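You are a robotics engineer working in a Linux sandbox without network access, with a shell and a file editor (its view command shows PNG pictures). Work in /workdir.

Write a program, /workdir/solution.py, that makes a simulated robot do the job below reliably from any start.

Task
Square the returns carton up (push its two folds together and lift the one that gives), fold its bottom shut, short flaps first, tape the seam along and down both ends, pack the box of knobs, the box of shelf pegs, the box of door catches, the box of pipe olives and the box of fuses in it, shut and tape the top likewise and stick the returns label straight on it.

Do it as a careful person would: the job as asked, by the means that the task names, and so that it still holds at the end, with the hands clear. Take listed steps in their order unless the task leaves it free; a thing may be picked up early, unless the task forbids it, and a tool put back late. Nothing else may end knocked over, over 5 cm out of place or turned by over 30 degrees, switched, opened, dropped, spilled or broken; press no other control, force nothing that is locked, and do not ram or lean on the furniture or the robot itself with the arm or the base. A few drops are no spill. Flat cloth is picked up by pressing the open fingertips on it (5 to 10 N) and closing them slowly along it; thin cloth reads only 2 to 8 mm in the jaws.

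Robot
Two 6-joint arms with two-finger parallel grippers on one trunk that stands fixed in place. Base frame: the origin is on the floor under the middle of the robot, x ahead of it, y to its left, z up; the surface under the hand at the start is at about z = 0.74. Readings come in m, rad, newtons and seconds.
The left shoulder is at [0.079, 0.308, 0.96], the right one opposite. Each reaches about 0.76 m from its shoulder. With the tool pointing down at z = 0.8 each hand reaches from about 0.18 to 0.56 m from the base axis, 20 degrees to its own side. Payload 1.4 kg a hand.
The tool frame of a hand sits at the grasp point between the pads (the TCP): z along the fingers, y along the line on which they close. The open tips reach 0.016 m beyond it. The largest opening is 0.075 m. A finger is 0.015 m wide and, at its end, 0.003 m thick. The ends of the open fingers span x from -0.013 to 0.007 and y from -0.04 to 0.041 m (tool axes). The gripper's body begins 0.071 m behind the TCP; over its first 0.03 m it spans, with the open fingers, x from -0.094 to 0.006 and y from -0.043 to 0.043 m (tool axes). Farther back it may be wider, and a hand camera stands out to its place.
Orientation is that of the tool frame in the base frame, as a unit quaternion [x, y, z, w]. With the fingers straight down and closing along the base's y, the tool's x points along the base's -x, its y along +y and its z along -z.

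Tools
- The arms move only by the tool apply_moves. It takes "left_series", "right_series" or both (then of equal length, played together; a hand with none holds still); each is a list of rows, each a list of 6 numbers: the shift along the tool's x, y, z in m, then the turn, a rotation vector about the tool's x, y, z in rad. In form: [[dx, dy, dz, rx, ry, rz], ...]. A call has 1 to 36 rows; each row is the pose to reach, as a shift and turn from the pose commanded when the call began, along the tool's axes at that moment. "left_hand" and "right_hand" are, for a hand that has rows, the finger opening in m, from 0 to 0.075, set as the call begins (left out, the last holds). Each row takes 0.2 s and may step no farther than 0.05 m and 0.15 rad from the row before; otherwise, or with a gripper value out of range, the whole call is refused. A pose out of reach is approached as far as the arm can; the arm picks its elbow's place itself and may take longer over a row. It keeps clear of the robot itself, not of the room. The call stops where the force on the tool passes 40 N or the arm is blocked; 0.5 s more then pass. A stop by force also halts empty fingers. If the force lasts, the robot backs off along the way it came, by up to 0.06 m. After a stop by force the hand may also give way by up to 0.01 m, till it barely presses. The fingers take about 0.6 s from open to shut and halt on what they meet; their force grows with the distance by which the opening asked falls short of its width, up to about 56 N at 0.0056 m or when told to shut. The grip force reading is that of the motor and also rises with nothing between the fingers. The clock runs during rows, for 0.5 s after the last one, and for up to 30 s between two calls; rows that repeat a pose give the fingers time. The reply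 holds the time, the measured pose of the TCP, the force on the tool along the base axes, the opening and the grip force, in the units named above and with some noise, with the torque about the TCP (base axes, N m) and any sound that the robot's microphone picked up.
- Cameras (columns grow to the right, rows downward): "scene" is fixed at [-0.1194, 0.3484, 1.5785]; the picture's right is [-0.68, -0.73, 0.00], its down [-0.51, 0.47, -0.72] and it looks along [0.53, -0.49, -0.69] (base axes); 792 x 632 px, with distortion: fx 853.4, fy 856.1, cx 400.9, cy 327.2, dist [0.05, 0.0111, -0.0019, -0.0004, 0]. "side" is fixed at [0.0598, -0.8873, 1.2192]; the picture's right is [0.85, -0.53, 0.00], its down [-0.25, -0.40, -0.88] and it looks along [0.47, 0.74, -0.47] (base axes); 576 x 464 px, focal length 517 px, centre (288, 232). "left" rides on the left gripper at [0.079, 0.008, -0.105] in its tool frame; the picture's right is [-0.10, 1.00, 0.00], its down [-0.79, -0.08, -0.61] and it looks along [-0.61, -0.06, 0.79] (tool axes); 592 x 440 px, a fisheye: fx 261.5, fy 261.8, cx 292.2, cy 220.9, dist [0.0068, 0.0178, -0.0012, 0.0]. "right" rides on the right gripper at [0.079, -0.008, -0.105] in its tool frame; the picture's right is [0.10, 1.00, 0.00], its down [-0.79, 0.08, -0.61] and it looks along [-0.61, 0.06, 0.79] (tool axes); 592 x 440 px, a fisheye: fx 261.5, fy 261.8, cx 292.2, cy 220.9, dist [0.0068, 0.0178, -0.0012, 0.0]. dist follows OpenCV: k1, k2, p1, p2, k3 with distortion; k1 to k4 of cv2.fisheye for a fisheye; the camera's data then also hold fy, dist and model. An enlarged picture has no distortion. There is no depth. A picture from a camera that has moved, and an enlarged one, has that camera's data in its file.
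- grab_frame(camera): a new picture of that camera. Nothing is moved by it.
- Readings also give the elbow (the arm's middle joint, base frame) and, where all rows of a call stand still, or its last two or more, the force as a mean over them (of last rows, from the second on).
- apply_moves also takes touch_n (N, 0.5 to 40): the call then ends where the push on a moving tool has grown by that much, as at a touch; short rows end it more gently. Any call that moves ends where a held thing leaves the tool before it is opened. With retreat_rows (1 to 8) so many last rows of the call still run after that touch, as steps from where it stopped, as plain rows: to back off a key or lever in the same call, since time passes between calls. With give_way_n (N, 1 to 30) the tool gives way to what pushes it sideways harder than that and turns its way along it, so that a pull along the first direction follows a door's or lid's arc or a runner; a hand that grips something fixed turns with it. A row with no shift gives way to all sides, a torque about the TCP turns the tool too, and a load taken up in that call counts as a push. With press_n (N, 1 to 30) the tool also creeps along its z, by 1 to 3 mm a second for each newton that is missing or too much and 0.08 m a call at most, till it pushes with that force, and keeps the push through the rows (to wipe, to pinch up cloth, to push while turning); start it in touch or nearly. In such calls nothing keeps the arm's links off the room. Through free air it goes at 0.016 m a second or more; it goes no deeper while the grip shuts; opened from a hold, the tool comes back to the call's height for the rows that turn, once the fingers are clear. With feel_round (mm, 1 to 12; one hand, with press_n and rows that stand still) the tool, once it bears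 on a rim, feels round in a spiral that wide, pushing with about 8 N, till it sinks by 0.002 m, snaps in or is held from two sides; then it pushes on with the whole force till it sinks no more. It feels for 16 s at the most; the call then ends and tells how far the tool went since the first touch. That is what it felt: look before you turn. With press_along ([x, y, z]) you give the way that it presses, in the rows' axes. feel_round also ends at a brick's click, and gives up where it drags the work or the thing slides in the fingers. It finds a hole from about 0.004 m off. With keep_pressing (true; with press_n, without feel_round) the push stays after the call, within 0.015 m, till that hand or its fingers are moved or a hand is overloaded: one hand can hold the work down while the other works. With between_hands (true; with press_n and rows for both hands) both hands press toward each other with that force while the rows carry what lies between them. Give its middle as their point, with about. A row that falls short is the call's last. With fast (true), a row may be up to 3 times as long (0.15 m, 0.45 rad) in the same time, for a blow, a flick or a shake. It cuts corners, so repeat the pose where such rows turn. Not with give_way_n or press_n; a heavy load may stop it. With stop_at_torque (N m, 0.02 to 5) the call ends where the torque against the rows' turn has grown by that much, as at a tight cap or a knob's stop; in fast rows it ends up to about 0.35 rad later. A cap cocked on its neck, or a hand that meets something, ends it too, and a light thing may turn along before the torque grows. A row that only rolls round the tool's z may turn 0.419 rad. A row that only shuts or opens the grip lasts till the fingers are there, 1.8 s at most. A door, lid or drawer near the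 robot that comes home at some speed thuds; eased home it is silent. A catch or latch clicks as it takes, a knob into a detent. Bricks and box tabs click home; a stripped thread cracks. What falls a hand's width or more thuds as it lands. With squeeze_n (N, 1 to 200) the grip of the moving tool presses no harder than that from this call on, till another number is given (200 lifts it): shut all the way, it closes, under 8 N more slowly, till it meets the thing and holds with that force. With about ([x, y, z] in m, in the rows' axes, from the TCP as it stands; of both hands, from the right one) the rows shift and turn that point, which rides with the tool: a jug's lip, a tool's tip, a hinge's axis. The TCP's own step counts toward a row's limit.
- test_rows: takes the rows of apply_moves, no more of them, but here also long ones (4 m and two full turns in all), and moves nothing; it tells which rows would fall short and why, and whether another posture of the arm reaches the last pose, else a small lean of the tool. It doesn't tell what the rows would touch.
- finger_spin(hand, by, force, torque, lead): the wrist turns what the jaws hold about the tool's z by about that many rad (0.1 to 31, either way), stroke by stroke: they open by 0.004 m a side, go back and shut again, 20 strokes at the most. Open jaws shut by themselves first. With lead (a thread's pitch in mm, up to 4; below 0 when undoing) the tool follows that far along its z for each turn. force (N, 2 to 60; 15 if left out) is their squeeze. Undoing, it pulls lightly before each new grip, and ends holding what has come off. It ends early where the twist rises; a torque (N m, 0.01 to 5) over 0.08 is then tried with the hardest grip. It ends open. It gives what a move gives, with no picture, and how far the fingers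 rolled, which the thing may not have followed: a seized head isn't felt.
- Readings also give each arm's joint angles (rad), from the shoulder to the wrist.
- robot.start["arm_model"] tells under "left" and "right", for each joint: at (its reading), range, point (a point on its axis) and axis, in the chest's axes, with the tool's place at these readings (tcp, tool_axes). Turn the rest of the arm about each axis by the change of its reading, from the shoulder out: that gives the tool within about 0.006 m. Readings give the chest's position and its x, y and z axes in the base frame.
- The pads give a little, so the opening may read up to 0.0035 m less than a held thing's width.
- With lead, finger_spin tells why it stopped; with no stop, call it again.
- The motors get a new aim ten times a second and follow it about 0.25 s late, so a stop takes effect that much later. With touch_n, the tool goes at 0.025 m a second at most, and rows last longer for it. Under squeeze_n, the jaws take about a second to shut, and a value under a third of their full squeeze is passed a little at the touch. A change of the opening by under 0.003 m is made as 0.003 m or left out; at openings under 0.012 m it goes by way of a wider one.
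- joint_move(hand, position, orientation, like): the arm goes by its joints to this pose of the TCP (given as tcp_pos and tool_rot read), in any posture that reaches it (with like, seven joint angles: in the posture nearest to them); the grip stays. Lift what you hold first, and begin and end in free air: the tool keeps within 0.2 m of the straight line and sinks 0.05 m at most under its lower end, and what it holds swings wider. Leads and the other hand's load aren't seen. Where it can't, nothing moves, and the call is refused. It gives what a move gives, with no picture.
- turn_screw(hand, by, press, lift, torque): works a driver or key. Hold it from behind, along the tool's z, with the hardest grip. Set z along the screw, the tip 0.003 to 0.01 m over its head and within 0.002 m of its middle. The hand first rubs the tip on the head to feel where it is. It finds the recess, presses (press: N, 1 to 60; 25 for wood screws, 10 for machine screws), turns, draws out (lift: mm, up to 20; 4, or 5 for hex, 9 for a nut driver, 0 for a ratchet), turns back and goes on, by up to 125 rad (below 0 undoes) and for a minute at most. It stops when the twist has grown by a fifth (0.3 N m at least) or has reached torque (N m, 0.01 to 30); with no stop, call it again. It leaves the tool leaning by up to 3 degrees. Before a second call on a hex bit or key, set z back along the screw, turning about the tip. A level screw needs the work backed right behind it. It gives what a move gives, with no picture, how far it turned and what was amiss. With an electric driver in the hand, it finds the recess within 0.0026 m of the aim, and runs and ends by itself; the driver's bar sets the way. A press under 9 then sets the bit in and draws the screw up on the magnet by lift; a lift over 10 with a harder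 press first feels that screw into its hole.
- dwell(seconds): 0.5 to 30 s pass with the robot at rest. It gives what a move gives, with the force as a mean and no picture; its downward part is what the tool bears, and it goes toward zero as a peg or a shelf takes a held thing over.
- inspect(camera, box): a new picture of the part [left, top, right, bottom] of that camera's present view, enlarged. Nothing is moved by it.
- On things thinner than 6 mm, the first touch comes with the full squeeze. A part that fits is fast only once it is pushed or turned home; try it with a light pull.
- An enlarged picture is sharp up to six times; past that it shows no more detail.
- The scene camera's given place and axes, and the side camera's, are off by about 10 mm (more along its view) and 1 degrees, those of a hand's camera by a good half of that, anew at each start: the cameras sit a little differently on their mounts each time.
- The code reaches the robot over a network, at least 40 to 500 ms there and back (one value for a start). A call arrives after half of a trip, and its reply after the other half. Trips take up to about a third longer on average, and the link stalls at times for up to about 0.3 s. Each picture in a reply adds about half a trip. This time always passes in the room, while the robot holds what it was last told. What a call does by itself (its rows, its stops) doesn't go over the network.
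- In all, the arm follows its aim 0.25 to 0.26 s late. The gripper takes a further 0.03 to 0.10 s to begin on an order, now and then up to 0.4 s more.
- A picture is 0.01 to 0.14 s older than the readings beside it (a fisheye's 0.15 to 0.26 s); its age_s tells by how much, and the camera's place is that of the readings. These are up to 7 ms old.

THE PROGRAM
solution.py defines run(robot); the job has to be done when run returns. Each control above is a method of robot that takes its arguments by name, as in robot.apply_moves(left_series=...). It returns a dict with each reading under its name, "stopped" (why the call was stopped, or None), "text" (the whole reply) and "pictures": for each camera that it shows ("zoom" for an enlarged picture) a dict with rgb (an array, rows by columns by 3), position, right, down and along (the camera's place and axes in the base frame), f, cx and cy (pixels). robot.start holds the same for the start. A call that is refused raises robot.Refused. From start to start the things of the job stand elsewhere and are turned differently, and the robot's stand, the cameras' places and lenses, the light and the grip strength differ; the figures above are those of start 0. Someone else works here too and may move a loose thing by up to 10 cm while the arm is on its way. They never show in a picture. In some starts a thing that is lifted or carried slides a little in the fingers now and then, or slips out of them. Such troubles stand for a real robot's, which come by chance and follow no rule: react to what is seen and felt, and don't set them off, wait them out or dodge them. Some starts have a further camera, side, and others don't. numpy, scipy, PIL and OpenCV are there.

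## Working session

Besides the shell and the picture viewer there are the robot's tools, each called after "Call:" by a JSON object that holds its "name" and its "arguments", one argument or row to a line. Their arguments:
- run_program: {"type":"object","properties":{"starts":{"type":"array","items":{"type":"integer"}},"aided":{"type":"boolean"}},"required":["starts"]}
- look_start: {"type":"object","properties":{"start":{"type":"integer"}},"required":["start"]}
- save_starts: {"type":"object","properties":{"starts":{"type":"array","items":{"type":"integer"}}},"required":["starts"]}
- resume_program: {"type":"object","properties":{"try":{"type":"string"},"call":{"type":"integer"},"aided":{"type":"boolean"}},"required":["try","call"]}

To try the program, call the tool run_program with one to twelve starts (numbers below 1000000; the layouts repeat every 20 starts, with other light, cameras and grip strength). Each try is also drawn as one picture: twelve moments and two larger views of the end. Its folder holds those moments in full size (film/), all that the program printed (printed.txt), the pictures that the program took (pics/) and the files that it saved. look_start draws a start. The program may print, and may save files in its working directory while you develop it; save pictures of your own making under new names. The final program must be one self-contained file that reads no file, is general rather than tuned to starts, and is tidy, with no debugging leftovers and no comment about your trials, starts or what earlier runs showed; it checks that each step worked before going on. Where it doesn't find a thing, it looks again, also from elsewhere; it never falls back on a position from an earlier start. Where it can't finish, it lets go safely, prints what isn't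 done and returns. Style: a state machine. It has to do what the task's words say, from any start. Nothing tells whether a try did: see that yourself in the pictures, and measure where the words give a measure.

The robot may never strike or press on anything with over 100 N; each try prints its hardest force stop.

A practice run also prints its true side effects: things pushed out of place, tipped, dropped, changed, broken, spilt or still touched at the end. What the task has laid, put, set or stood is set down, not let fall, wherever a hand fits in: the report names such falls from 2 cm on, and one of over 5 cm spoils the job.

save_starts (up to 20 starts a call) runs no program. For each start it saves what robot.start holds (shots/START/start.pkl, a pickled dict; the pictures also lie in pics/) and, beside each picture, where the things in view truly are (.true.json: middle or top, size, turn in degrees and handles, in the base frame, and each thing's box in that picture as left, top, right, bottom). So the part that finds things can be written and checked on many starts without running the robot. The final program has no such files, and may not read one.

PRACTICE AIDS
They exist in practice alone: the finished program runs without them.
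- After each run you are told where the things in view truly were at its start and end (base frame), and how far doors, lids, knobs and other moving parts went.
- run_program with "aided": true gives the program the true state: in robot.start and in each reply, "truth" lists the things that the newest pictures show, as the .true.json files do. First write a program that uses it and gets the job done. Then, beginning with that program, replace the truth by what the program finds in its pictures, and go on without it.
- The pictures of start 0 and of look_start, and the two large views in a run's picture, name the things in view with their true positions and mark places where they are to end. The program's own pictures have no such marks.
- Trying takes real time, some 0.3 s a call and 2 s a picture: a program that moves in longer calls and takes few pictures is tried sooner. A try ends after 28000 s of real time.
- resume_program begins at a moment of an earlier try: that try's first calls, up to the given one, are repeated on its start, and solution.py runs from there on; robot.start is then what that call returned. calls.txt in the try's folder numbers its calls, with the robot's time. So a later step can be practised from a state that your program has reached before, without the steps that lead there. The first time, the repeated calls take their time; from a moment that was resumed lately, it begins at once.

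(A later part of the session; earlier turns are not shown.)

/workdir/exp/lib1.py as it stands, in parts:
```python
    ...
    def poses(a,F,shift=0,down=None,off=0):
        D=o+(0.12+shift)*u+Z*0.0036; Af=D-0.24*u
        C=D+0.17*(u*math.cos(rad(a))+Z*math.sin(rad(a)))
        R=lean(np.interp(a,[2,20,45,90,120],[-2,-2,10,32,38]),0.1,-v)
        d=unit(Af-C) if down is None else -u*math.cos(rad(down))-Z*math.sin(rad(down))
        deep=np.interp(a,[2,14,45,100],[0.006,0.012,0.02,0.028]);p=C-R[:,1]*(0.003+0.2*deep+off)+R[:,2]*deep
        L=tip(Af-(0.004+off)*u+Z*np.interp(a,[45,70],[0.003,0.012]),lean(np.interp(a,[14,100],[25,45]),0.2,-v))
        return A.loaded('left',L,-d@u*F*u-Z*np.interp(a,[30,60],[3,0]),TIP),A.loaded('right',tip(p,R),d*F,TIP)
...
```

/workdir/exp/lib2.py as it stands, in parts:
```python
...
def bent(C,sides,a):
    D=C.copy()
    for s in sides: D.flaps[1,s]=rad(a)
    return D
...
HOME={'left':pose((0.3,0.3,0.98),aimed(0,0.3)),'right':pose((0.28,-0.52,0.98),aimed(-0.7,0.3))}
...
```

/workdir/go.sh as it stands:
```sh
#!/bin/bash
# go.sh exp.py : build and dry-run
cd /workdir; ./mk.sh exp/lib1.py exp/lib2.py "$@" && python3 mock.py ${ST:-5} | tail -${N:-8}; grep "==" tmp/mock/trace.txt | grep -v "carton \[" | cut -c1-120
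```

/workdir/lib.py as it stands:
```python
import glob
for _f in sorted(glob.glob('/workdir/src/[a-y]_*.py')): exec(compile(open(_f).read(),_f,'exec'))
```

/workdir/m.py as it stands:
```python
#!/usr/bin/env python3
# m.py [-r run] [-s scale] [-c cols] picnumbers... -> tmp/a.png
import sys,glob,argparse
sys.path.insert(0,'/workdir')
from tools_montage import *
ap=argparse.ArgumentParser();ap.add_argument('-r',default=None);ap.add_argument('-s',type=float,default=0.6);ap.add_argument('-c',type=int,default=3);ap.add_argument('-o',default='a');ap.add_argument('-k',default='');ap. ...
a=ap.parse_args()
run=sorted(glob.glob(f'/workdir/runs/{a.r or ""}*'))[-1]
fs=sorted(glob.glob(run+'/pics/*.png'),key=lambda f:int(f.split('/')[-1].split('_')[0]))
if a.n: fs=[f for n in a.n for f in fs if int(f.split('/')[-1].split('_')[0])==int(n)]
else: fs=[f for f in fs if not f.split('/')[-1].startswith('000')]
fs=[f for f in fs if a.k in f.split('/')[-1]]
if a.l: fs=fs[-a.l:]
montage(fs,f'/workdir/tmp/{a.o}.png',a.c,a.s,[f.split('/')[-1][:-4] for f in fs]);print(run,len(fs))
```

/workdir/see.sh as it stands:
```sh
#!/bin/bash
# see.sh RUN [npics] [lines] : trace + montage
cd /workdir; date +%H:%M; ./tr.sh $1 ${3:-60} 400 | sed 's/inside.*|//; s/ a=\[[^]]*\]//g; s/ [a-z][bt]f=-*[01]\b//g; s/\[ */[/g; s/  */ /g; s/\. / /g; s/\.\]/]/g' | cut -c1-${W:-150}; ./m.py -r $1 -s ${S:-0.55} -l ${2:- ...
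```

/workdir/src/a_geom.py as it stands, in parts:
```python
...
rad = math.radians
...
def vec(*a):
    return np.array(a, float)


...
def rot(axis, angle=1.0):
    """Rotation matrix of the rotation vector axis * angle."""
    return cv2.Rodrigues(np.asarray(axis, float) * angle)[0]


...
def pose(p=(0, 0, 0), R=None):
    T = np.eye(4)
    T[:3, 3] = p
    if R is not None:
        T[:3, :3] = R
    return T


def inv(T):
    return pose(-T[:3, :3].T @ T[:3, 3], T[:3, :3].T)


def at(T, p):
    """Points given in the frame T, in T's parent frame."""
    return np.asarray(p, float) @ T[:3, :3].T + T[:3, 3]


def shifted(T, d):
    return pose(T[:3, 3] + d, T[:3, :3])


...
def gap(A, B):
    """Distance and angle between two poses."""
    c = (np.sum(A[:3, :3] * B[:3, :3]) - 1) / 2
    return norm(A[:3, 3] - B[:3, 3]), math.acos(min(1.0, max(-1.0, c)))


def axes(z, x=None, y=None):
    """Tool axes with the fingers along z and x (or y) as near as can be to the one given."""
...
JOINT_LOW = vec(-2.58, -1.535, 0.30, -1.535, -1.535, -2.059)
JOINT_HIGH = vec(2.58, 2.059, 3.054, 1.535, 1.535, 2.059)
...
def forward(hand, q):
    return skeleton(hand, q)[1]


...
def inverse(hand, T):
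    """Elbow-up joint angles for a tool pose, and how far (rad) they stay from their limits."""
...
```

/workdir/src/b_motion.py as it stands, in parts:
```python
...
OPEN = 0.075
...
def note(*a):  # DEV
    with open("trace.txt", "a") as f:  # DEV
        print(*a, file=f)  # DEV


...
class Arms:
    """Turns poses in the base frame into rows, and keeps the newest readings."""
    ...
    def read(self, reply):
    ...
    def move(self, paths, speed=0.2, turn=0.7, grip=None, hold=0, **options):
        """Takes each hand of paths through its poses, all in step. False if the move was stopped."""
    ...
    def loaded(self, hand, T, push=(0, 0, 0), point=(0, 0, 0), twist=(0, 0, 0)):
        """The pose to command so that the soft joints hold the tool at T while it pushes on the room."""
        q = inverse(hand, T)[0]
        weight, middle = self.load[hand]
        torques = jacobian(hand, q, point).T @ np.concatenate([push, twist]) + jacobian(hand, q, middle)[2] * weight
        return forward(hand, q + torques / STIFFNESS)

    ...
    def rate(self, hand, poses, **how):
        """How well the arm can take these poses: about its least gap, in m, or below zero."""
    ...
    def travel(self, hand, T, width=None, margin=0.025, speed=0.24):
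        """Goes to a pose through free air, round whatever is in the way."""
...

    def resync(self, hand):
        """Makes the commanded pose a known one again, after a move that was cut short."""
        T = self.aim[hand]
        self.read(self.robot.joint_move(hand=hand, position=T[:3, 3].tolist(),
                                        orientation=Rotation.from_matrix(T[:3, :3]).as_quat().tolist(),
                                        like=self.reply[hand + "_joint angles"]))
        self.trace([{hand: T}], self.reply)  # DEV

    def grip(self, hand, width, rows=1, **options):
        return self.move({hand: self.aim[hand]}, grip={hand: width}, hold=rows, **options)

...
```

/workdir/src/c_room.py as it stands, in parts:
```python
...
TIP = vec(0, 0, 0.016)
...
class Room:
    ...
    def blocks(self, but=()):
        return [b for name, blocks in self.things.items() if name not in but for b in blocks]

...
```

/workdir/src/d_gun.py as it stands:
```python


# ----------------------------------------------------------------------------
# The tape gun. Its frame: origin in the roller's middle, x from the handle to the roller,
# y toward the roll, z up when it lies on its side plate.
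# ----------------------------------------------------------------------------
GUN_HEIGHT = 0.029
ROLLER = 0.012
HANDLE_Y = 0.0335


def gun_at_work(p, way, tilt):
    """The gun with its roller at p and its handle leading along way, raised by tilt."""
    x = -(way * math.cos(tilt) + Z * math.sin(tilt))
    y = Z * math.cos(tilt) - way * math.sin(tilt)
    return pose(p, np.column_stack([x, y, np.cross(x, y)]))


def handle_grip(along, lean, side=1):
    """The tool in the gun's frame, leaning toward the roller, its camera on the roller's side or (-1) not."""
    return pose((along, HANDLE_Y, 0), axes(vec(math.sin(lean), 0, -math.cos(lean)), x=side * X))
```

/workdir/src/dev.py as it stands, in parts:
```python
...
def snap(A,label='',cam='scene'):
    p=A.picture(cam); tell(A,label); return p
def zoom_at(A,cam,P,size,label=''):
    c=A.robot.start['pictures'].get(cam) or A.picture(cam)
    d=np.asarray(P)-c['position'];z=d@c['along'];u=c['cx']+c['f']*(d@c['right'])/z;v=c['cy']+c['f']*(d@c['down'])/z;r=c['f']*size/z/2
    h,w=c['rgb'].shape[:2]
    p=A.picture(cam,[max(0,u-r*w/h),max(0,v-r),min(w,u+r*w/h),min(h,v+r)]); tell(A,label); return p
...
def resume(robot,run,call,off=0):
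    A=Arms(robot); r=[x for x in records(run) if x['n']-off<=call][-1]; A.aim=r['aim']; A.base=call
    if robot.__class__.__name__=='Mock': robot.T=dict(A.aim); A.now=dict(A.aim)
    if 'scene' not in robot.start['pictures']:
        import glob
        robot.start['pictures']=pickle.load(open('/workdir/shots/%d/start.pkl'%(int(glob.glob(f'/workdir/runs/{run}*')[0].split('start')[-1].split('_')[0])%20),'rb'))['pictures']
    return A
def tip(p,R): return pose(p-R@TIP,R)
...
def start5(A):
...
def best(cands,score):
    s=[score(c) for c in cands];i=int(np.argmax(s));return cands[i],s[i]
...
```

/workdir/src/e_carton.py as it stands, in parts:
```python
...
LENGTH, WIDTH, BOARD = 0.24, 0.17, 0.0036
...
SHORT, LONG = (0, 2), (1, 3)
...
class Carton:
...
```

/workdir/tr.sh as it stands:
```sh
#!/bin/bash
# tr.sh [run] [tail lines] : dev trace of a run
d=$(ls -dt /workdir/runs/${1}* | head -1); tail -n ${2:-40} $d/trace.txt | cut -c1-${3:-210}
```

View /workdir/tmp/a.png

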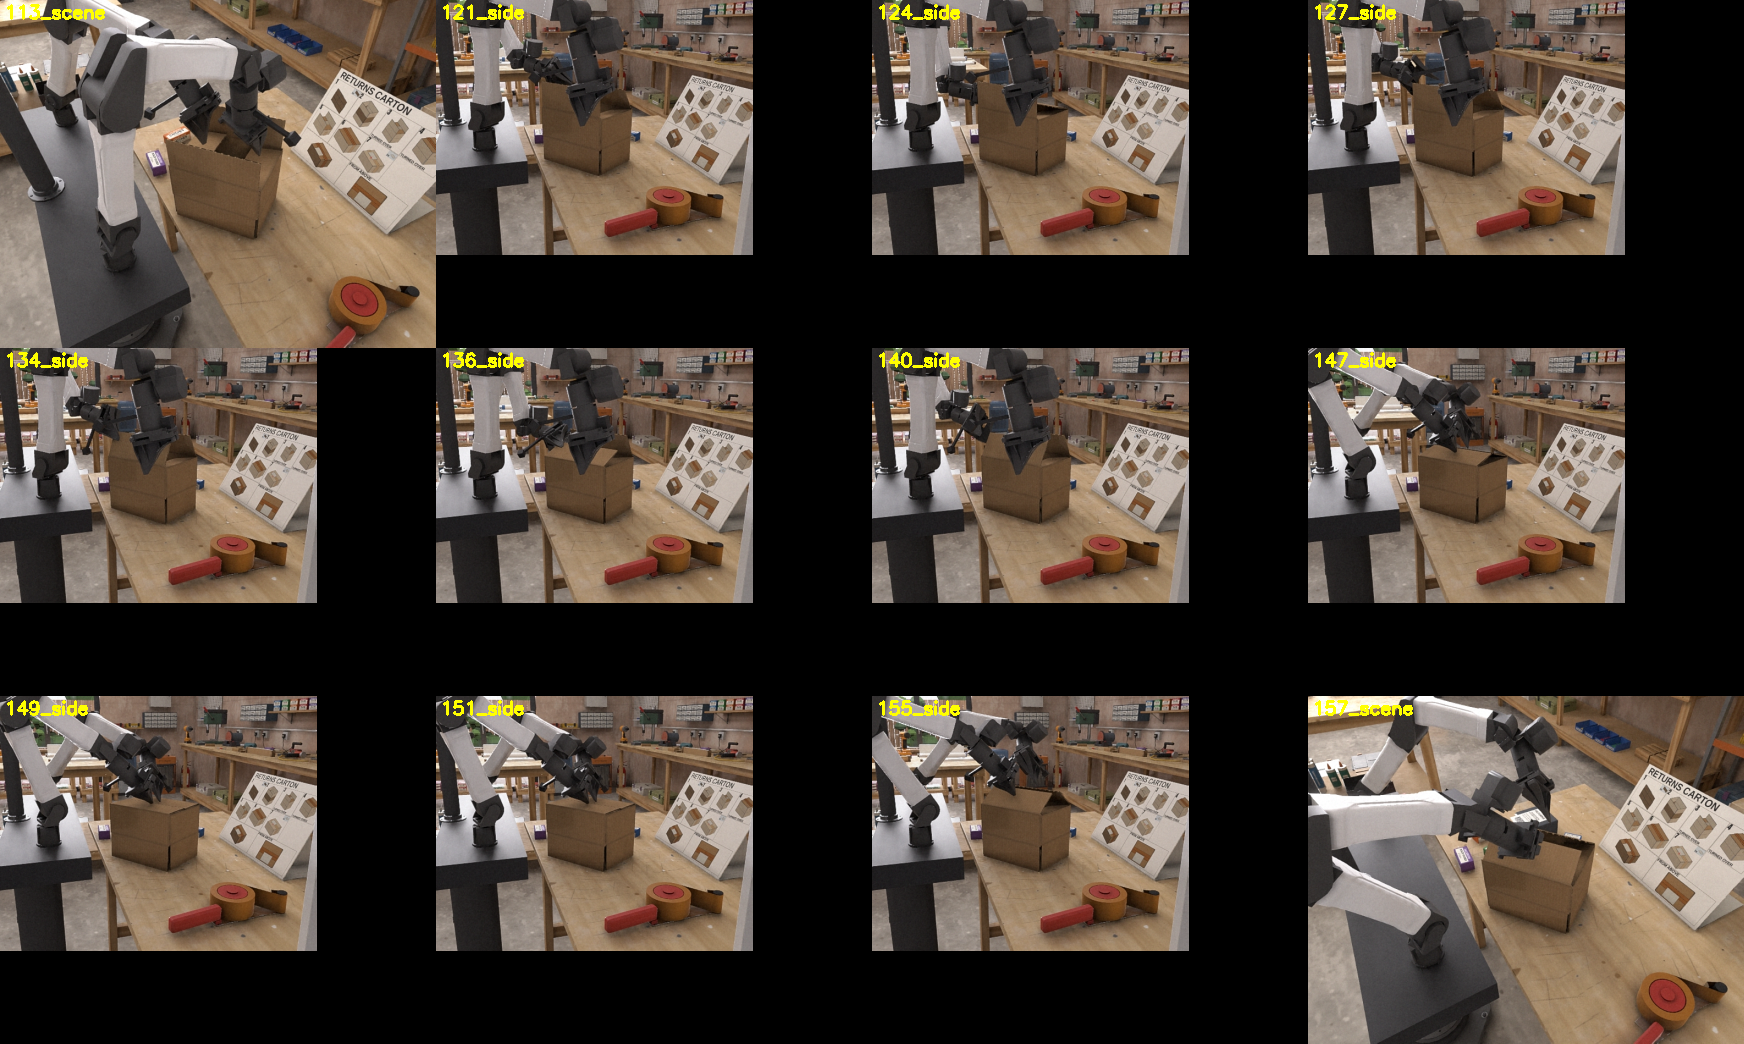

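```bash
cd /workdir
cat exp/e8.py; grep -n "def gun_balls" -A8 tmp/coll.py;grep -n "def tape_path" -A16 tmp/coll.py
```

```text
def run(robot):
    import os,time; print(os.getcwd(),variant(),time.time()); A=Arms(robot)
    G0=pose(R=rot(Z,rad(10))); G0[:3,3]=vec(0.36,-0.649,0.769)-at(G0,(-0.235,0.0335,0))
    g=handle_grip(-0.205,rad(30))
    T=turned(G0@g,(G0@g)[:3,3],Z,rad(3))
    print(inverse('right',T))
    Rl=aimed(rad(-48),rad(35),rad(-80))
    A.swing({'right':shifted(T,0.08*Z),'left':tip(vec(0.42,-0.10,0.85),Rl)},grip={'left':0})
    snap(A,'above','right')
    A.move({'right':T,'left':tip(vec(0.42,-0.10,0.76),Rl)},speed=0.1)
    A.move({'left':A.loaded('left',tip(vec(0.42,-0.10,0.748),Rl),-10*Z,TIP)},grip={'right':0},speed=0.05,hold=4)
    snap(A,'gripped','right')
    A.move({'right':shifted(T,0.12*Z)},speed=0.1,hold=3)
    snap(A,'lifted','right');print(A.truth.get('red tape gun'))
    d=vec(-math.cos(rad(60)),math.sin(rad(60)),0);p=vec(0.50,-0.44,0.765)
    def H(s,h,t): return gun_at_work(p+d*s+Z*h,d,rad(t))@g
    A.swing({'right':H(0,0.1,55)},hold=3)
    snap(A,'upright','right');print(A.truth.get('red tape gun'))
    snap(A,'upright','side');print(A.truth.get('red tape gun'))
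    for h in (0.04,0.02,0.0,-0.02):
        A.move({'right':H(0,h,55)},speed=0.05,hold=3)
    snap(A,'down','right');print(A.truth.get('red tape gun'))
    for s in (0.03,0.06,0.1,0.14):
        A.move({'right':H(s,-0.02,55)},speed=0.05,hold=3)
    snap(A,'pulled','right');print(A.truth.get('red tape gun'))
    snap(A,'pulled','side');print(A.truth.keys(),time.time())
16:def gun_balls(G): return np.column_stack([at(G,GUNB[:,:3]),GUNB[:,3]])
17-def clear(A,B): return (np.linalg.norm(A[:,None,:3]-B[None,:,:3],axis=2)-A[:,None,3]-B[None,:,3]).min()
18-def boxclear(A,T,half):
19-    p=np.abs(at(inv(T),A[:,:3]))-half
20-    return (np.linalg.norm(np.maximum(p,0),axis=1)+np.minimum(p.max(1),0)-A[:,3]).min()
21-PLAT=(pose((0.03,0,0.6)),vec(0.12,0.45,0.29))
22-def selfclear(B): return min(clear(B[13:],B[:5]),clear(B[16:19],B[6:10]),boxclear(B[6:],*PLAT),(B[6:19,2]-B[6:19,3]).min()-0.74)
23-def gun_pose(p,d,tau):
24-    e1=-(d*math.cos(tau)+Z*math.sin(tau));e2=-d*math.sin(tau)+Z*math.cos(tau)
28:def tape_path(c,d,top):
29-    o=vec(c[0],c[1],top)
30-    return [gun_pose(o+d*a+Z*h,d,rad(t)) for a,h,t in[(-0.15,-0.045,88),(-0.132,0,80),(-0.11,0.012,70),(0,0.012,55),(0.11,0.012,45),(0.132,0,40),(0.132,-0.05,36),(0.135,-0.06,60)]]
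```

```bash
cd /workdir; grep -n "GUNB *=" -A2 tmp/coll.py; cat >> src/d_gun.py <<'EOF'


GUN_BALLS = np.array([(0, 0, z, 0.013) for z in (-0.016, 0.016)] + [(-0.035, 0.015, 0, 0.026)]
                     + [(-0.106 + 0.027 * math.cos(a), 0.059 + 0.027 * math.sin(a), 0, 0.031) for a in np.arange(6) * math.pi / 3]
                     + [(x, HANDLE_Y, 0, 0.018) for x in (-0.18, -0.215, -0.25, -0.282)])
EOF
cat > exp/lib3.py <<'EOF'
def take_gun(A,G0,g):
    T=G0@g
    A.travel('right',shifted(T,0.07*Z),OPEN);A.move({'right':T},speed=0.1)
    A.grip('right',0,4,squeeze_n=200)
    A.load['right']=(4.0,at(inv(g),(-0.14,0.045,0)))
    A.held['right']=np.column_stack([at(inv(g),GUN_BALLS[:,:3]),GUN_BALLS[:,3]]);A.room.things.pop('gun',0)
    A.move({'right':A.loaded('right',shifted(T,0.06*Z))},speed=0.1)
TOP=0.0505+0.0036
def seam(C,s,off=0):
    """roller centre and outward normal at path length s; 0 = start edge"""
    e=LENGTH/2+BOARD/2;q=0.02
    if s<0: a,p=0,vec(e,0,TOP+s)
    elif s<q: a,p=s/q*90,vec(e,0,TOP)
    elif s<q+2*e: a,p=90,vec(e-(s-q),0,TOP)
    elif s<2*q+2*e: a,p=90+(s-q-2*e)/q*90,vec(-e,0,TOP)
    else: a,p=180,vec(-e,0,TOP-(s-2*q-2*e))
    n=vec(math.cos(rad(a)),0,math.sin(rad(a)))
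    return at(C.T,p+n*(ROLLER+off)),C.T[:3,:3]@n
END=0.04+LENGTH+BOARD
def hold_pose(C,x,lean,roll,h=0,y=0,k=1):
    R=C.T[:3,:3]@axes(vec(math.sin(lean),0,-math.cos(lean)),y=k*Y)
    return tip(at(C.T,(x,y,TOP+h)),R)
EOF
cat > exp/e22.py <<'EOF'
def run(robot):
    A=resume(robot,'029',124); G0=start5(A)
    C=Carton(pose((0.401,-0.185,0.876),rot(Z,rad(-52))),rad(88));C=bent(bent(C,SHORT,90),LONG,52)
    A.room.things['carton']=C.blocks()
    A.travel('left',HOME['left'])
    g=handle_grip(-0.205,rad(30));RP=inv(g)[:3,3];d=-C.T[:3,0]
    take_gun(A,G0,g)
    c,s=best([(rad(l),k) for l in range(20,61,10) for k in(1,-1)],lambda c:min(A.rate('left',[hold_pose(C,-0.09,c[0],0,h,k=c[1])],width=OPEN,gripping=('carton',),other=None) for h in(0,0.07)))
    note('== hold',c,s)
    def L(h=0,F=0): return A.loaded('left',hold_pose(C,-0.09,c[0],0,h,k=c[1]),-F*Z,TIP)
    A.travel('left',L(0.07),OPEN)
    A.move({'left':[L(0.045,2),L(0.02,10),L(0,18)]},speed=0.05);snap(A,'held','side')
    C=bent(C,LONG,90);A.room.things['carton']=C.blocks()
    def G(s,t,F=0,off=0):
        p,n=seam(C,s,off);return A.loaded('right',gun_at_work(p,d,rad(t))@g,-F*n,RP)
    for s,t in((-0.055,110),(-0.055,100),(-0.055,90),(0,90),(0.02,80),(0.1,60),(END-0.02,40),(END+0.055,35),(END+0.055,70)):
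        T=gun_at_work(seam(C,s)[0],d,rad(t))@g
        note('==',s,t,round(inverse('right',T)[1],2),round(A.rate('right',[T],touching=('carton',)),3))
    def show(l,s):
        note('roller',(at(inv(C.T)@A.now['right'],RP)*1000).round()); zoom_at(A,'side',seam(C,s)[0],0.25,l)
    A.travel('right',gun_at_work(seam(C,-0.055,0.04)[0],d,rad(100))@g);show('before',-0.03)
    A.move({'right':G(-0.055,100,5)},speed=0.05,hold=4);show('pressed',-0.03)
    A.move({'right':G(-0.005,100,5)},speed=0.04);show('up',-0.03)
    A.move({'right':[G(0.01,95,5),G(0.02,90,6),G(0.05,80,6)]},speed=0.04);show('over',0)
    A.move({'right':G(0.1,70,6)},speed=0.04);show('along',0.02);snap(A,'along','scene')
EOF
sed -i 's#exp/lib2.py#exp/lib2.py exp/lib3.py#' go.sh; ./go.sh exp/e22.py
```

```text
15:GUNB=np.array([(0,0,-0.015,0.015),(0,0,0.015,0.015),(-0.011,0.02,0,0.02),(-0.05,0.02,0,0.03)]+[(-0.106+0.03*math.cos(a),0.059+0.03*math.sin(a),0,0.032) for a in np.linspace(0,6.28,7)[:-1]]+[(e,0.0335,0,0.018) for e in(-0.18,-0.21,-0.24,-0.28)])
16-def gun_balls(G): return np.column_stack([at(G,GUNB[:,:3]),GUNB[:,3]])
17-def clear(A,B): return (np.linalg.norm(A[:,None,:3]-B[None,:,:3],axis=2)-A[:,None,3]-B[None,:,3]).min()
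sim time 40.3 calls 20
== hold (1.0471975511965976, 1) 0.022752806072396853
== -0.055 110 0.49 0.049
== -0.055 100 0.64 0.064
== -0.055 90 0.77 0.077
== 0 90 0.66 0.066
== 0.02 80 0.78 0.078
== 0.1 60 1.03 0.103
== 0.26359999999999995 40 0.43 -0.029
== 0.33859999999999996 35 0.35 -0.055
== 0.33859999999999996 70 0.98 -0.005
```

Call:
{"name": "resume_program", "arguments": {
  "try": "029_start5",
  "call": 124,
  "aided": true
}}

```text
start 5: the program crashed; ended at 273 s after 9 calls; force stops 0; side effects: rt carton back bottom is still touched; rt carton front bottom is still touched; picture: runs/030_start5/film.png
truly, at the start (base frame, m): returns carton middle [0.425, -0.195, 0.742], turned -90.0 degrees; box of knobs middle [0.269, 0.078, 0.758], turned -95.0 degrees; returns carton inside top [0.38, -0.195, 0.828], turned -90.0 degrees; box of shelf pegs middle [0.381, 0.075, 0.755], turned -163.0 degrees; box of door catches middle [0.388, 0.18, 0.757], turned 10.0 degrees; box of pipe olives middle [0.635, -0.014, 0.756], turned 130.0 degrees; box of fuses middle [0.55, -0.007, 0.754], turned 2.0 degrees; returns label middle [0.53, 0.105, 0.815], turned -90.0 degrees; returns carton left bottom flap middle [0.335, -0.16, 0.749], turned to 0.0 degrees (shut 90.0, open 0.0); returns carton front bottom flap middle [0.331, -0.195, 0.742], turned to 0.0 degrees (shut 90.0, open 0.0); returns carton left wall middle [0.425, -0.16, 0.749], turned to 2.0 degrees (shut 90.0, open 0.0); returns carton back bottom flap middle [0.331, -0.365, 0.752], turned to 0.0 degrees (shut 90.0, open 0.0); returns carton right bottom flap middle [0.335, -0.4, 0.745], turned to -0.0 degrees (shut 90.0, open 0.0); returns carton back wall middle [0.425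, -0.365, 0.752], turned to 178.0 degrees (shut 90.0, open 0.0); returns carton left top flap middle [0.515, -0.16, 0.749], turned to 0.0 degrees (shut 90.0, open 0.0); returns carton front top flap middle [0.519, -0.195, 0.742], turned to 0.0 degrees (shut 90.0, open 0.0)
truly, at the end (base frame, m): returns carton middle [0.333, -0.238, 0.876], turned -52.0 degrees; box of knobs middle [0.269, 0.078, 0.758], turned -95.0 degrees; returns carton inside top [0.402, -0.185, 0.921], turned -52.0 degrees; box of shelf pegs middle [0.381, 0.075, 0.755], turned -163.0 degrees; box of door catches middle [0.388, 0.18, 0.757], turned 10.0 degrees; box of pipe olives middle [0.635, -0.014, 0.756], turned 130.0 degrees; returns label middle [0.53, 0.105, 0.815], turned -90.0 degrees; returns carton left bottom flap middle [0.354, -0.126, 0.924], turned to 89.4 degrees (shut 90.0, open 0.0); returns carton left wall middle [0.329, -0.091, 0.876], turned to 87.8 degrees (shut 90.0, open 0.0); returns carton front bottom flap middle [0.366, -0.212, 0.939], turned to 74.2 degrees (shut 90.0, open 0.0); returns carton back bottom flap middle [0.442, -0.161, 0.943], turned to 68.5 degrees (shut 90.0, open 0.0); red tape gun middle [0.467, -0.608, 0.769], turned 35.0 degrees; returns carton back wall middle [0.474, -0.136, 0.876], turned to 92.2 degrees (shut 90.0, open 0.0); returns carton left top flap middle [0.329, -0.091, 0.787], turned to 0.0 degrees (shut 90.0, open 0.0); returns carton right bottom flap middle [0.453, -0.249, 0.916], turned to 100.0 degrees (shut 90.0, open 0.0); returns carton front top flap middle [0.334, -0.237, 0.783], turned to 0.9 degrees (shut 90.0, open 0.0)
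truly, parts that move: returns carton left bottom flap turns from 90 (shut) to 0 (open) degrees: 0 at the start, 0 to 136.1 on the way, 89.4 at the end; returns carton front bottom flap turns from 90 (shut) to 0 (open) degrees: 0 at the start, -4.7 to 90.3 on the way, 74.2 at the end; returns carton left wall turns from 90 (shut) to 0 (open) degrees: 2 at the start, 2 to 89.6 on the way, 87.8 at the end; returns carton back bottom flap turns from 90 (shut) to 0 (open) degrees: 0 at the start, -1.5 to 90.3 on the way, 68.5 at the end; returns carton right bottom flap turns from 90 (shut) to 0 (open) degrees: -0 at the start, -0 to 170.2 on the way, 100 at the end; returns carton back wall turns from 90 (shut) to 0 (open) degrees: 178 at the start, 90.4 to 178 on the way, 92.2 at the end; returns carton left top flap turns from 90 (shut) to 0 (open) degrees: 0 at the start, 0 to 0 on the way, 0 at the end; returns carton front top flap turns from 90 (shut) to 0 (open) degrees: 0 at the start, -2.1 to 2.2 on the way, 0.9 at the end
Traceback (most recent call last):
  File "solution.py", line 799, in run
    A.travel('right',gun_at_work(seam(C,-0.055,0.04)[0],d,rad(100))@g);show('before',-0.03)
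    ~~~~~~~~^^^^^^^^^^^^^^^^^^^^^^^^^^^^^^^^^^^^^^^^^^^^^^^^^^^^^^^^^^
  File "solution.py", line 325, in travel
    raise Trouble(f"the {hand} arm met something on its way")
<run_path>.Trouble: the right arm met something on its way
```

```bash
cd /workdir; S=0.6 C=3 W=200 ./see.sh 030 7 24 
```

```text
12:50
 [125] t=251.6 l p=[0.306 0.298 0.982] e=[6 -3 2] F=[1 -0 2] w=0.0
 [126] t=255.7 r p=[0.39 -0.642 0.841] e=[1 2 2] F=[0 0 1] w=74.9
 [127] t=257.3 r p=[0.392 -0.648 0.78 ] e=[2 -5 11] F=[-1 1 3] w=74.9
 [128] t=259.6 r p=[0.393 -0.652 0.78 ] e=[4 -9 11] F=[-0 0 2] w=21.8
 [129] t=261.4 r p=[0.389 -0.64 0.82 ] e=[-14 8 -33] F=[-0 -0 -7] w=21.8
== hold (1.0471975511965976, 1) 0.022752806072396853
 [130] t=264.3 l p=[0.336 -0.098 1.008] e=[-1 5 -0] F=[0 2 -0] w=74.9
 [131] t=270.3 l p=[0.342 -0.114 0.963] e=[69 -105 150] F=[-1 -0 2] w=74.9 | stopped: row 24 the arm was blocked (hand
== held [132] carton [0.333, -0.238, 0.876] yaw -52.0 tilt 90 lbf=89 lw=88 fbf=74 bbf=69 bw=92 rbf=100
== -0.055 110 0.49 0.049
== -0.055 100 0.64 0.064
== -0.055 90 0.77 0.077
== 0 90 0.66 0.066
== 0.02 80 0.78 0.078
== 0.1 60 1.03 0.073
== 0.26359999999999995 40 0.43 -0.054
== 0.33859999999999996 35 0.35 -0.033
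== 0.33859999999999996 70 0.98 -0.04
 [133] t=272.9 r p=[0.448 -0.61 0.918] e=[-37 -128 -256] F=[-0 0 -1] w=0.0 | stopped: row 6 the held thing left the t
```

View /workdir/tmp/a.png

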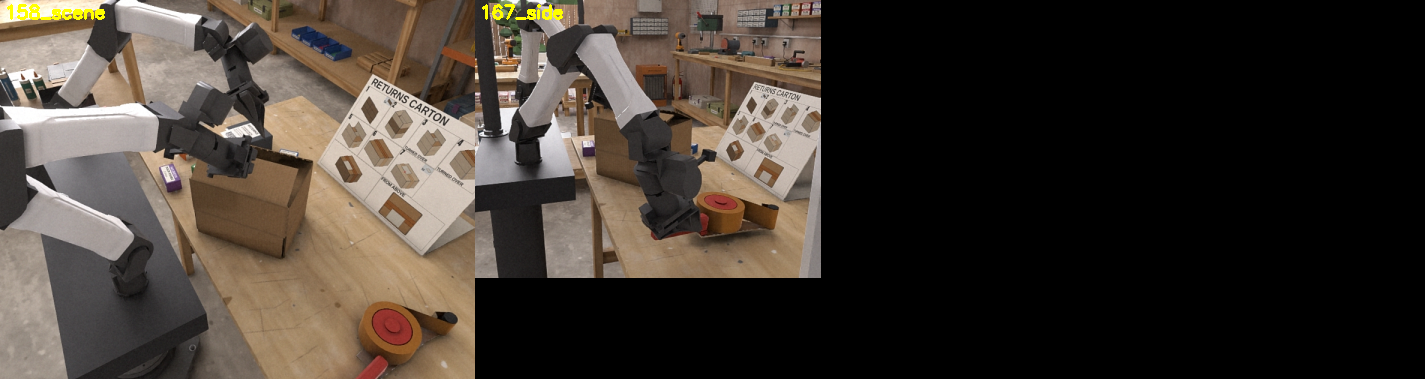

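```bash
cd /workdir
python3 - <<'EOF'
s=open('src/b_motion.py').read()
s=s.replace('''    def resync(self, hand):''','''    def settle(self, targets, within=0.002, tries=2):
        """Takes up what the joints' friction has left of the way to some poses."""
        for _ in range(tries):
            off = {h: T for h, T in targets.items() if max(np.multiply(gap(self.now[h], T), (1, 0.1))) > within}
            if not off:
                return
            paths = {}
            for hand, T in off.items():
                left = np.clip(inverse(hand, T)[0] - inverse(hand, self.now[hand])[0], -0.08, 0.08)
                q = np.clip(inverse(hand, self.aim[hand])[0] + left, JOINT_LOW, JOINT_HIGH)
                paths[hand] = forward(hand, q)
            self.move(paths, speed=0.06, hold=1)

    def resync(self, hand):''')
open('src/b_motion.py','w').write(s)
s=open('exp/lib3.py').read()
s=s.replace("A.move({'right':T},speed=0.1)\n","A.move({'right':T},speed=0.1);A.settle({'right':T})\n")
open('exp/lib3.py','w').write(s)
s=open('exp/e22.py').read()
s=s.replace("g=handle_grip(-0.205,rad(30));","g=shifted(handle_grip(-0.192,rad(30)),-0.003*Z);")
s=s.replace("range(20,61,10)","range(10,26,5)").replace("L(0,18)]","L(0,16)]")
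open('exp/e22.py','w').write(s)
EOF
./go.sh exp/e22.py
```

```text
sim time 38.5 calls 20
== hold (0.4363323129985824, 1) 0.022547948239232007
== -0.055 110 0.54 0.054
== -0.055 100 0.65 0.065
== -0.055 90 0.78 0.078
== 0 90 0.72 0.072
== 0.02 80 0.84 0.084
== 0.1 60 1.07 0.013
== 0.26359999999999995 40 0.45 -0.049
== 0.33859999999999996 35 0.36 -0.035
== 0.33859999999999996 70 0.93 -0.058
```

Call:
{"name": "resume_program", "arguments": {
  "try": "029_start5",
  "call": 124,
  "aided": true
}}

```text
start 5: the program ran to its end; ended at 295 s after 27 calls; force stops 0; side effects: rt carton back bottom is still touched; rt carton front bottom is still touched; rt gun is still touched; picture: runs/031_start5/film.png
truly, at the start (base frame, m): returns carton middle [0.425, -0.195, 0.742], turned -90.0 degrees; box of knobs middle [0.269, 0.078, 0.758], turned -95.0 degrees; returns carton inside top [0.38, -0.195, 0.828], turned -90.0 degrees; box of shelf pegs middle [0.381, 0.075, 0.755], turned -163.0 degrees; box of door catches middle [0.388, 0.18, 0.757], turned 10.0 degrees; box of pipe olives middle [0.635, -0.014, 0.756], turned 130.0 degrees; box of fuses middle [0.55, -0.007, 0.754], turned 2.0 degrees; returns label middle [0.53, 0.105, 0.815], turned -90.0 degrees; returns carton left bottom flap middle [0.335, -0.16, 0.749], turned to 0.0 degrees (shut 90.0, open 0.0); returns carton front bottom flap middle [0.331, -0.195, 0.742], turned to 0.0 degrees (shut 90.0, open 0.0); returns carton left wall middle [0.425, -0.16, 0.749], turned to 2.0 degrees (shut 90.0, open 0.0); returns carton back bottom flap middle [0.331, -0.365, 0.752], turned to 0.0 degrees (shut 90.0, open 0.0); returns carton right bottom flap middle [0.335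, -0.4, 0.745], turned to -0.0 degrees (shut 90.0, open 0.0); returns carton back wall middle [0.425, -0.365, 0.752], turned to 178.0 degrees (shut 90.0, open 0.0); returns carton left top flap middle [0.515, -0.16, 0.749], turned to 0.0 degrees (shut 90.0, open 0.0); returns carton front top flap middle [0.519, -0.195, 0.742], turned to 0.0 degrees (shut 90.0, open 0.0)
truly, at the end (base frame, m): returns carton middle [0.308, -0.205, 0.903], turned -52.0 degrees; box of knobs middle [0.269, 0.078, 0.758], turned -95.0 degrees; returns carton inside top [0.37, -0.142, 0.945], turned -52.0 degrees; box of door catches middle [0.388, 0.18, 0.757], turned 10.0 degrees; box of pipe olives middle [0.635, -0.014, 0.756], turned 130.0 degrees; returns label middle [0.53, 0.105, 0.815], turned -90.0 degrees; red tape gun middle [0.433, -0.254, 1.084], turned -82.0 degrees; returns carton left wall middle [0.306, -0.062, 0.87], turned to 87.7 degrees (shut 90.0, open 0.0); returns carton front bottom flap middle [0.335, -0.168, 0.951], turned to 90.3 degrees (shut 90.0, open 0.0); returns carton back bottom flap middle [0.407, -0.119, 0.952], turned to 89.9 degrees (shut 90.0, open 0.0); returns carton right bottom flap middle [0.421, -0.205, 0.962], turned to 100.0 degrees (shut 90.0, open 0.0); returns carton back wall middle [0.449, -0.103, 0.903], turned to 92.3 degrees (shut 90.0, open 0.0); returns carton right wall middle [0.451, -0.246, 0.935], turned to 87.7 degrees (shut 90.0, open 0.0); returns carton front top flap middle [0.324, -0.225, 0.812], turned to 1.8 degrees (shut 90.0, open 0.0); returns carton back top flap middle [0.464, -0.123, 0.812], turned to -0.2 degrees (shut 90.0, open 0.0); returns carton right top flap middle [0.465, -0.266, 0.849], turned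 to -0.0 degrees (shut 90.0, open 0.0)
truly, parts that move: returns carton left bottom flap turns from 90 (shut) to 0 (open) degrees: 0 at the start, 0 to 90 on the way, 90 at the end; returns carton front bottom flap turns from 90 (shut) to 0 (open) degrees: 0 at the start, 0 to 90.3 on the way, 90.3 at the end; returns carton left wall turns from 90 (shut) to 0 (open) degrees: 2 at the start, 2 to 88 on the way, 87.7 at the end; returns carton back bottom flap turns from 90 (shut) to 0 (open) degrees: 0 at the start, 0 to 89.9 on the way, 89.9 at the end; returns carton right bottom flap turns from 90 (shut) to 0 (open) degrees: -0 at the start, -0 to 100 on the way, 100 at the end; returns carton back wall turns from 90 (shut) to 0 (open) degrees: 178 at the start, 92 to 178 on the way, 92.3 at the end; returns carton left top flap turns from 90 (shut) to 0 (open) degrees: 0 at the start, 0 to 0 on the way, 0 at the end; returns carton front top flap turns from 90 (shut) to 0 (open) degrees: 0 at the start, 0 to 1.8 on the way, 1.8 at the end
```

```bash
cd /workdir; S=0.6 C=3 W=200 ./see.sh 031 7 44 | grep -v "== -*0\." 
```

```text
12:55
 [125] t=251.6 l p=[0.306 0.298 0.982] e=[6 -3 2] F=[1 -0 2] w=0.0
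 [126] t=255.5 r p=[0.403 -0.638 0.839] e=[1 4 3] F=[-0 1 1] w=74.9
 [127] t=257.1 r p=[0.405 -0.647 0.779] e=[2 -5 13] F=[-1 2 3] w=74.9
 [128] t=258.4 r p=[0.403 -0.646 0.773] e=[3 -11 20] F=[-3 2 7] w=74.9
 [129] t=259.5 r p=[0.404 -0.647 0.774] e=[5 -16 27] F=[-2 2 10] w=74.9
 [130] t=261.9 r p=[0.407 -0.651 0.775] e=[8 -20 29] F=[-1 2 11] w=22.2
 [131] t=263.8 r p=[0.401 -0.64 0.818] e=[-13 7 -32] F=[-1 0 -5] w=21.8
== hold (0.4363323129985824, 1) 0.022547948239232007
 [132] t=266.8 l p=[0.342 -0.106 1.019] e=[1 2 5] F=[-3 3 -3] w=74.9
 [133] t=270.7 l p=[0.338 -0.105 0.948] e=[24 -35 69] F=[1 0 18] w=74.5
== held [134] carton [0.333, -0.238, 0.876] yaw -52.0 tilt 90 lbf=90 lw=88 fbf=90 bbf=86 bw=92 rbf=100
== 0 90 0.72 0.072
 [135] t=276.1 r p=[0.494 -0.491 1.135] e=[3 -12 -31] F=[2 -2 -4] w=21.8
 [136] t=279.5 r p=[0.552 -0.374 1.068] e=[-4 -4 -13] F=[1 -1 -3] w=21.8
roller [178 2 8]
== before [138] carton [0.333, -0.238, 0.876] yaw -52.0 tilt 90 lbf=90 lw=88 fbf=90 bbf=86 bw=92 rbf=100
 [139] t=283.5 r p=[0.528 -0.34 1.058] e=[29 -37 -13] F=[5 -6 -3] w=21.8
roller [131 4 -0]
== pressed [141] carton [0.332, -0.236, 0.878] yaw -52.0 tilt 90 lbf=90 lw=88 fbf=90 bbf=87 bw=92 rbf=100 rw=88
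 [142] t=286.6 r p=[0.515 -0.333 1.108] e=[17 -30 -15] F=[-1 -1 -6] w=21.8
roller [108 -5 54]
== up [144] carton [0.321, -0.221, 0.892] yaw -52.0 tilt 90 lbf=90 lw=88 fbf=90 bbf=88 bw=92 rbf=100
 [145] t=290.6 r p=[0.468 -0.278 1.117] e=[12 -22 -8] F=[4 -5 -0] w=21.8
roller [125 -22 47]
== over [147] carton [0.327, -0.231, 0.884] yaw -52.0 tilt 90 lbf=90 lw=88 fbf=90 bbf=88 bw=92 rbf=100 ftf=2
 [148] t=294.3 r p=[0.418 -0.217 1.12 ] e=[16 -27 2] F=[5 -5 0] w=21.8
roller [87 -27 58]
== along [150] carton [0.308, -0.205, 0.903] yaw -52.0 tilt 91 lbf=90 lw=88 fbf=90 bbf=90 rbf=100 bw=92 rw=88
== along [151] carton [0.308, -0.205, 0.903] yaw -52.0 tilt 91 lbf=90 lw=88 fbf=90 bbf=90 rbf=100 bw=92 rw=88 ftf=2
```

View /workdir/tmp/a.png

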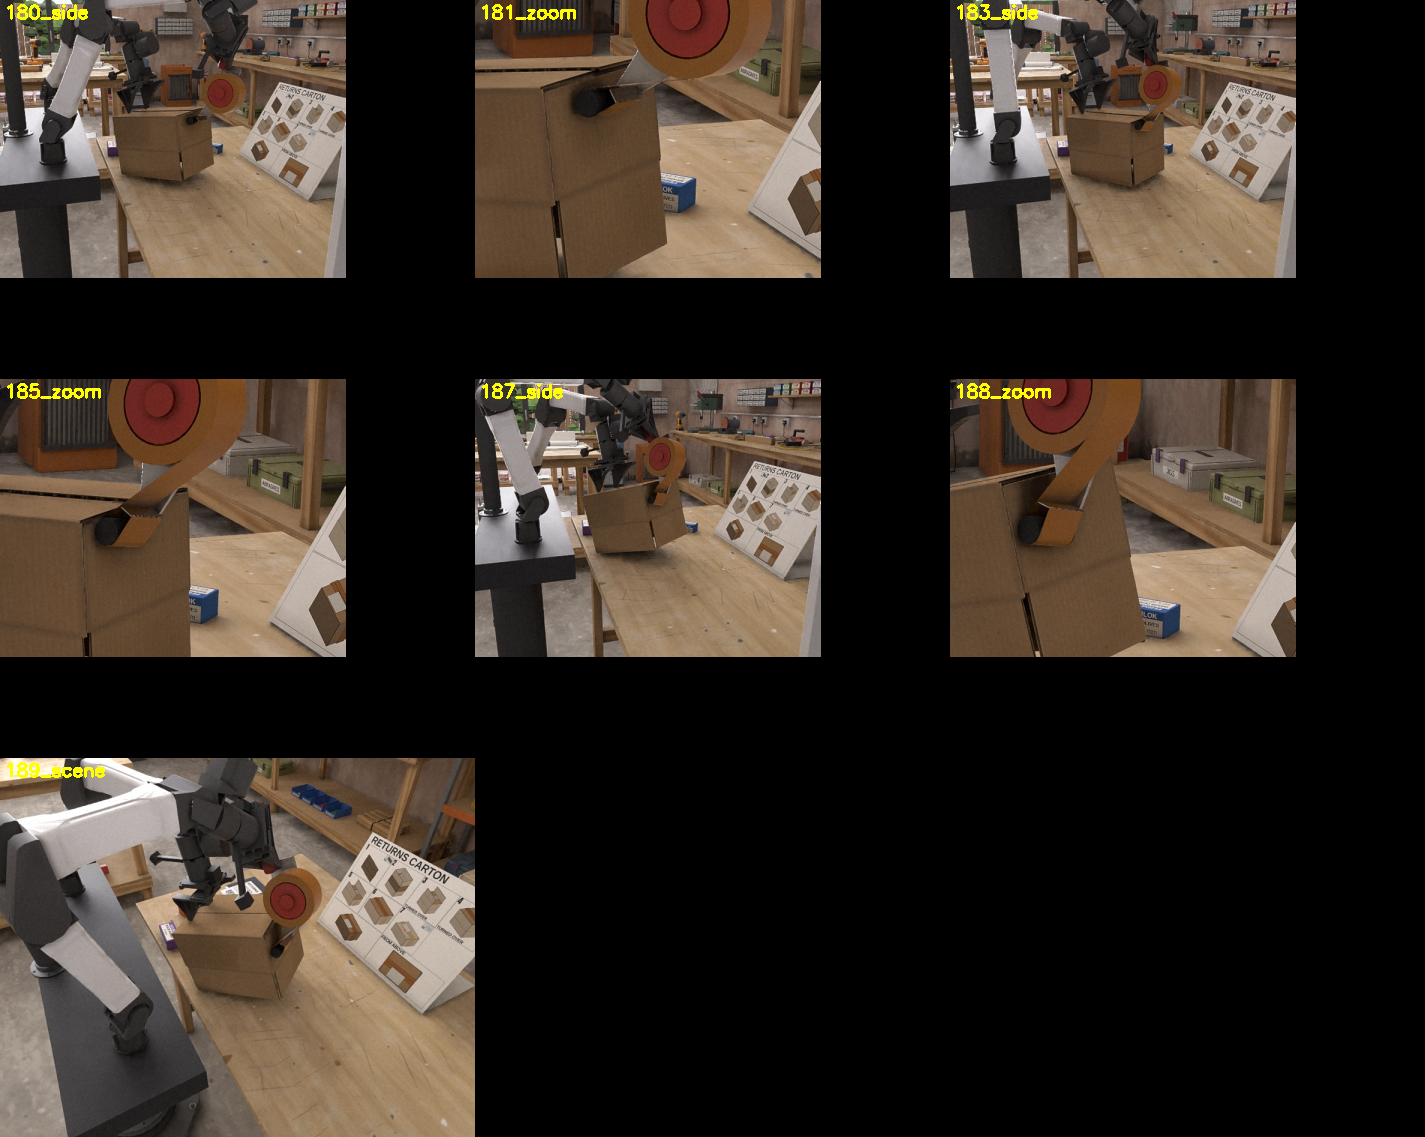

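```bash
cd /workdir
python3 - <<'EOF'
import json,glob
for f in glob.glob('/workdir/shots/5/pics/*.true.json'):
    for t in json.load(open(f))['things']:
        if 'gun' in t['name']: print(t)
import numpy as np,math
c,s=math.cos(math.radians(10)),math.sin(math.radians(10))
EOF
ls runs/031_start5/pics | tail -5; ls runs/031_start5
```

```text
187_side.png
188_zoom.json
188_zoom.png
189_scene.json
189_scene.png
calls.txt
film
film.png
log.pkl
pics
printed.txt
solution.py
trace.txt
```

```bash
cd /workdir; python3 - <<'EOF'
import json,glob
for i in range(20):
  for f in glob.glob(f'/workdir/shots/{i}/pics/*.true.json'):
    for t in json.load(open(f))['things']:
        if 'gun' in t['name']: print(i,f[-16:],t)
EOF
cat runs/012_start5/printed.txt | cut -c1-400 | head
```

```text
/workdir/runs/012_start5 0 1798454895.3762848
(array([-1.05295427,  0.88015615,  1.63947618,  0.45783051, -0.49949922,  1.90369911]), 0.15530088909672046)
    [1] t=4.3 r p=[ 0.435 -0.551  0.879] e=[0. 2. 4.] a=[-0.6  0.2  0.6] F=[0. 1. 0.] w=74.9 l p=[ 0.451 -0.002  0.884] e=[1. 2. 6.] a=[ 0.3 -0.4 -0. ] F=[ 1. -1.  0.] w=0.0
    [2] t=5.6 r p=[ 0.389 -0.643  0.854] e=[-1.  1.  5.] a=[-0.8  0.5  0.8] F=[-2.  2.  0.] w=74.9 l p=[ 0.417 -0.09   0.866] e=[3. 3. 3.] a=[ 0.5 -0.3 -0.1] F=[-2.  0.  1.] w=0.0
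== above [3] carton [0.425, -0.195, 0.742] yaw -90.0 tilt 0 inside [0.38, -0.195, 0.828] | lw=2 lbf=0 ltf=0 fbf=0 ftf=0 rw=2
    [4] t=7.7 r p=[ 0.392 -0.648  0.779] e=[ 2. -5. 10.] a=[-1.3 -0.2  0.4] F=[-1. -0.  3.] w=74.9 l p=[ 0.418 -0.094  0.78 ] e=[ 4. -1.  7.] a=[-0.  -0.7 -0.1] F=[-1.  1.  1.] w=0.0
    [5] t=11.2 l p=[ 0.411 -0.088  0.766] e=[ 37. -41.  62.] a=[-10.   -7.9  -0.2] F=[-1.  3. 13.] w=0.0 r p=[ 0.393 -0.653  0.779] e=[  3. -10.  10.] a=[-2.3 -0.7 -0.3] F=[-0. -0.  2.] w=21.8
== gripped [6] carton [0.425, -0.195, 0.742] yaw -90.0 tilt 0 inside [0.38, -0.195, 0.828] | lw=2 lbf=0 ltf=0 fbf=0 ftf=0 rw=2
    [7] t=14.1 r p=[ 0.378 -0.639  0.859] e=[-12.   5. -30.] a=[ 1.8  5.  -0.9] F=[-0.  0. -5.] w=21.8
== lifted [8] carton [0.425, -0.195, 0.742] yaw -90.0 tilt 0 inside [0.38, -0.195, 0.828] | lw=2 lbf=0 ltf=0 fbf=0 ftf=0 rw=2
```

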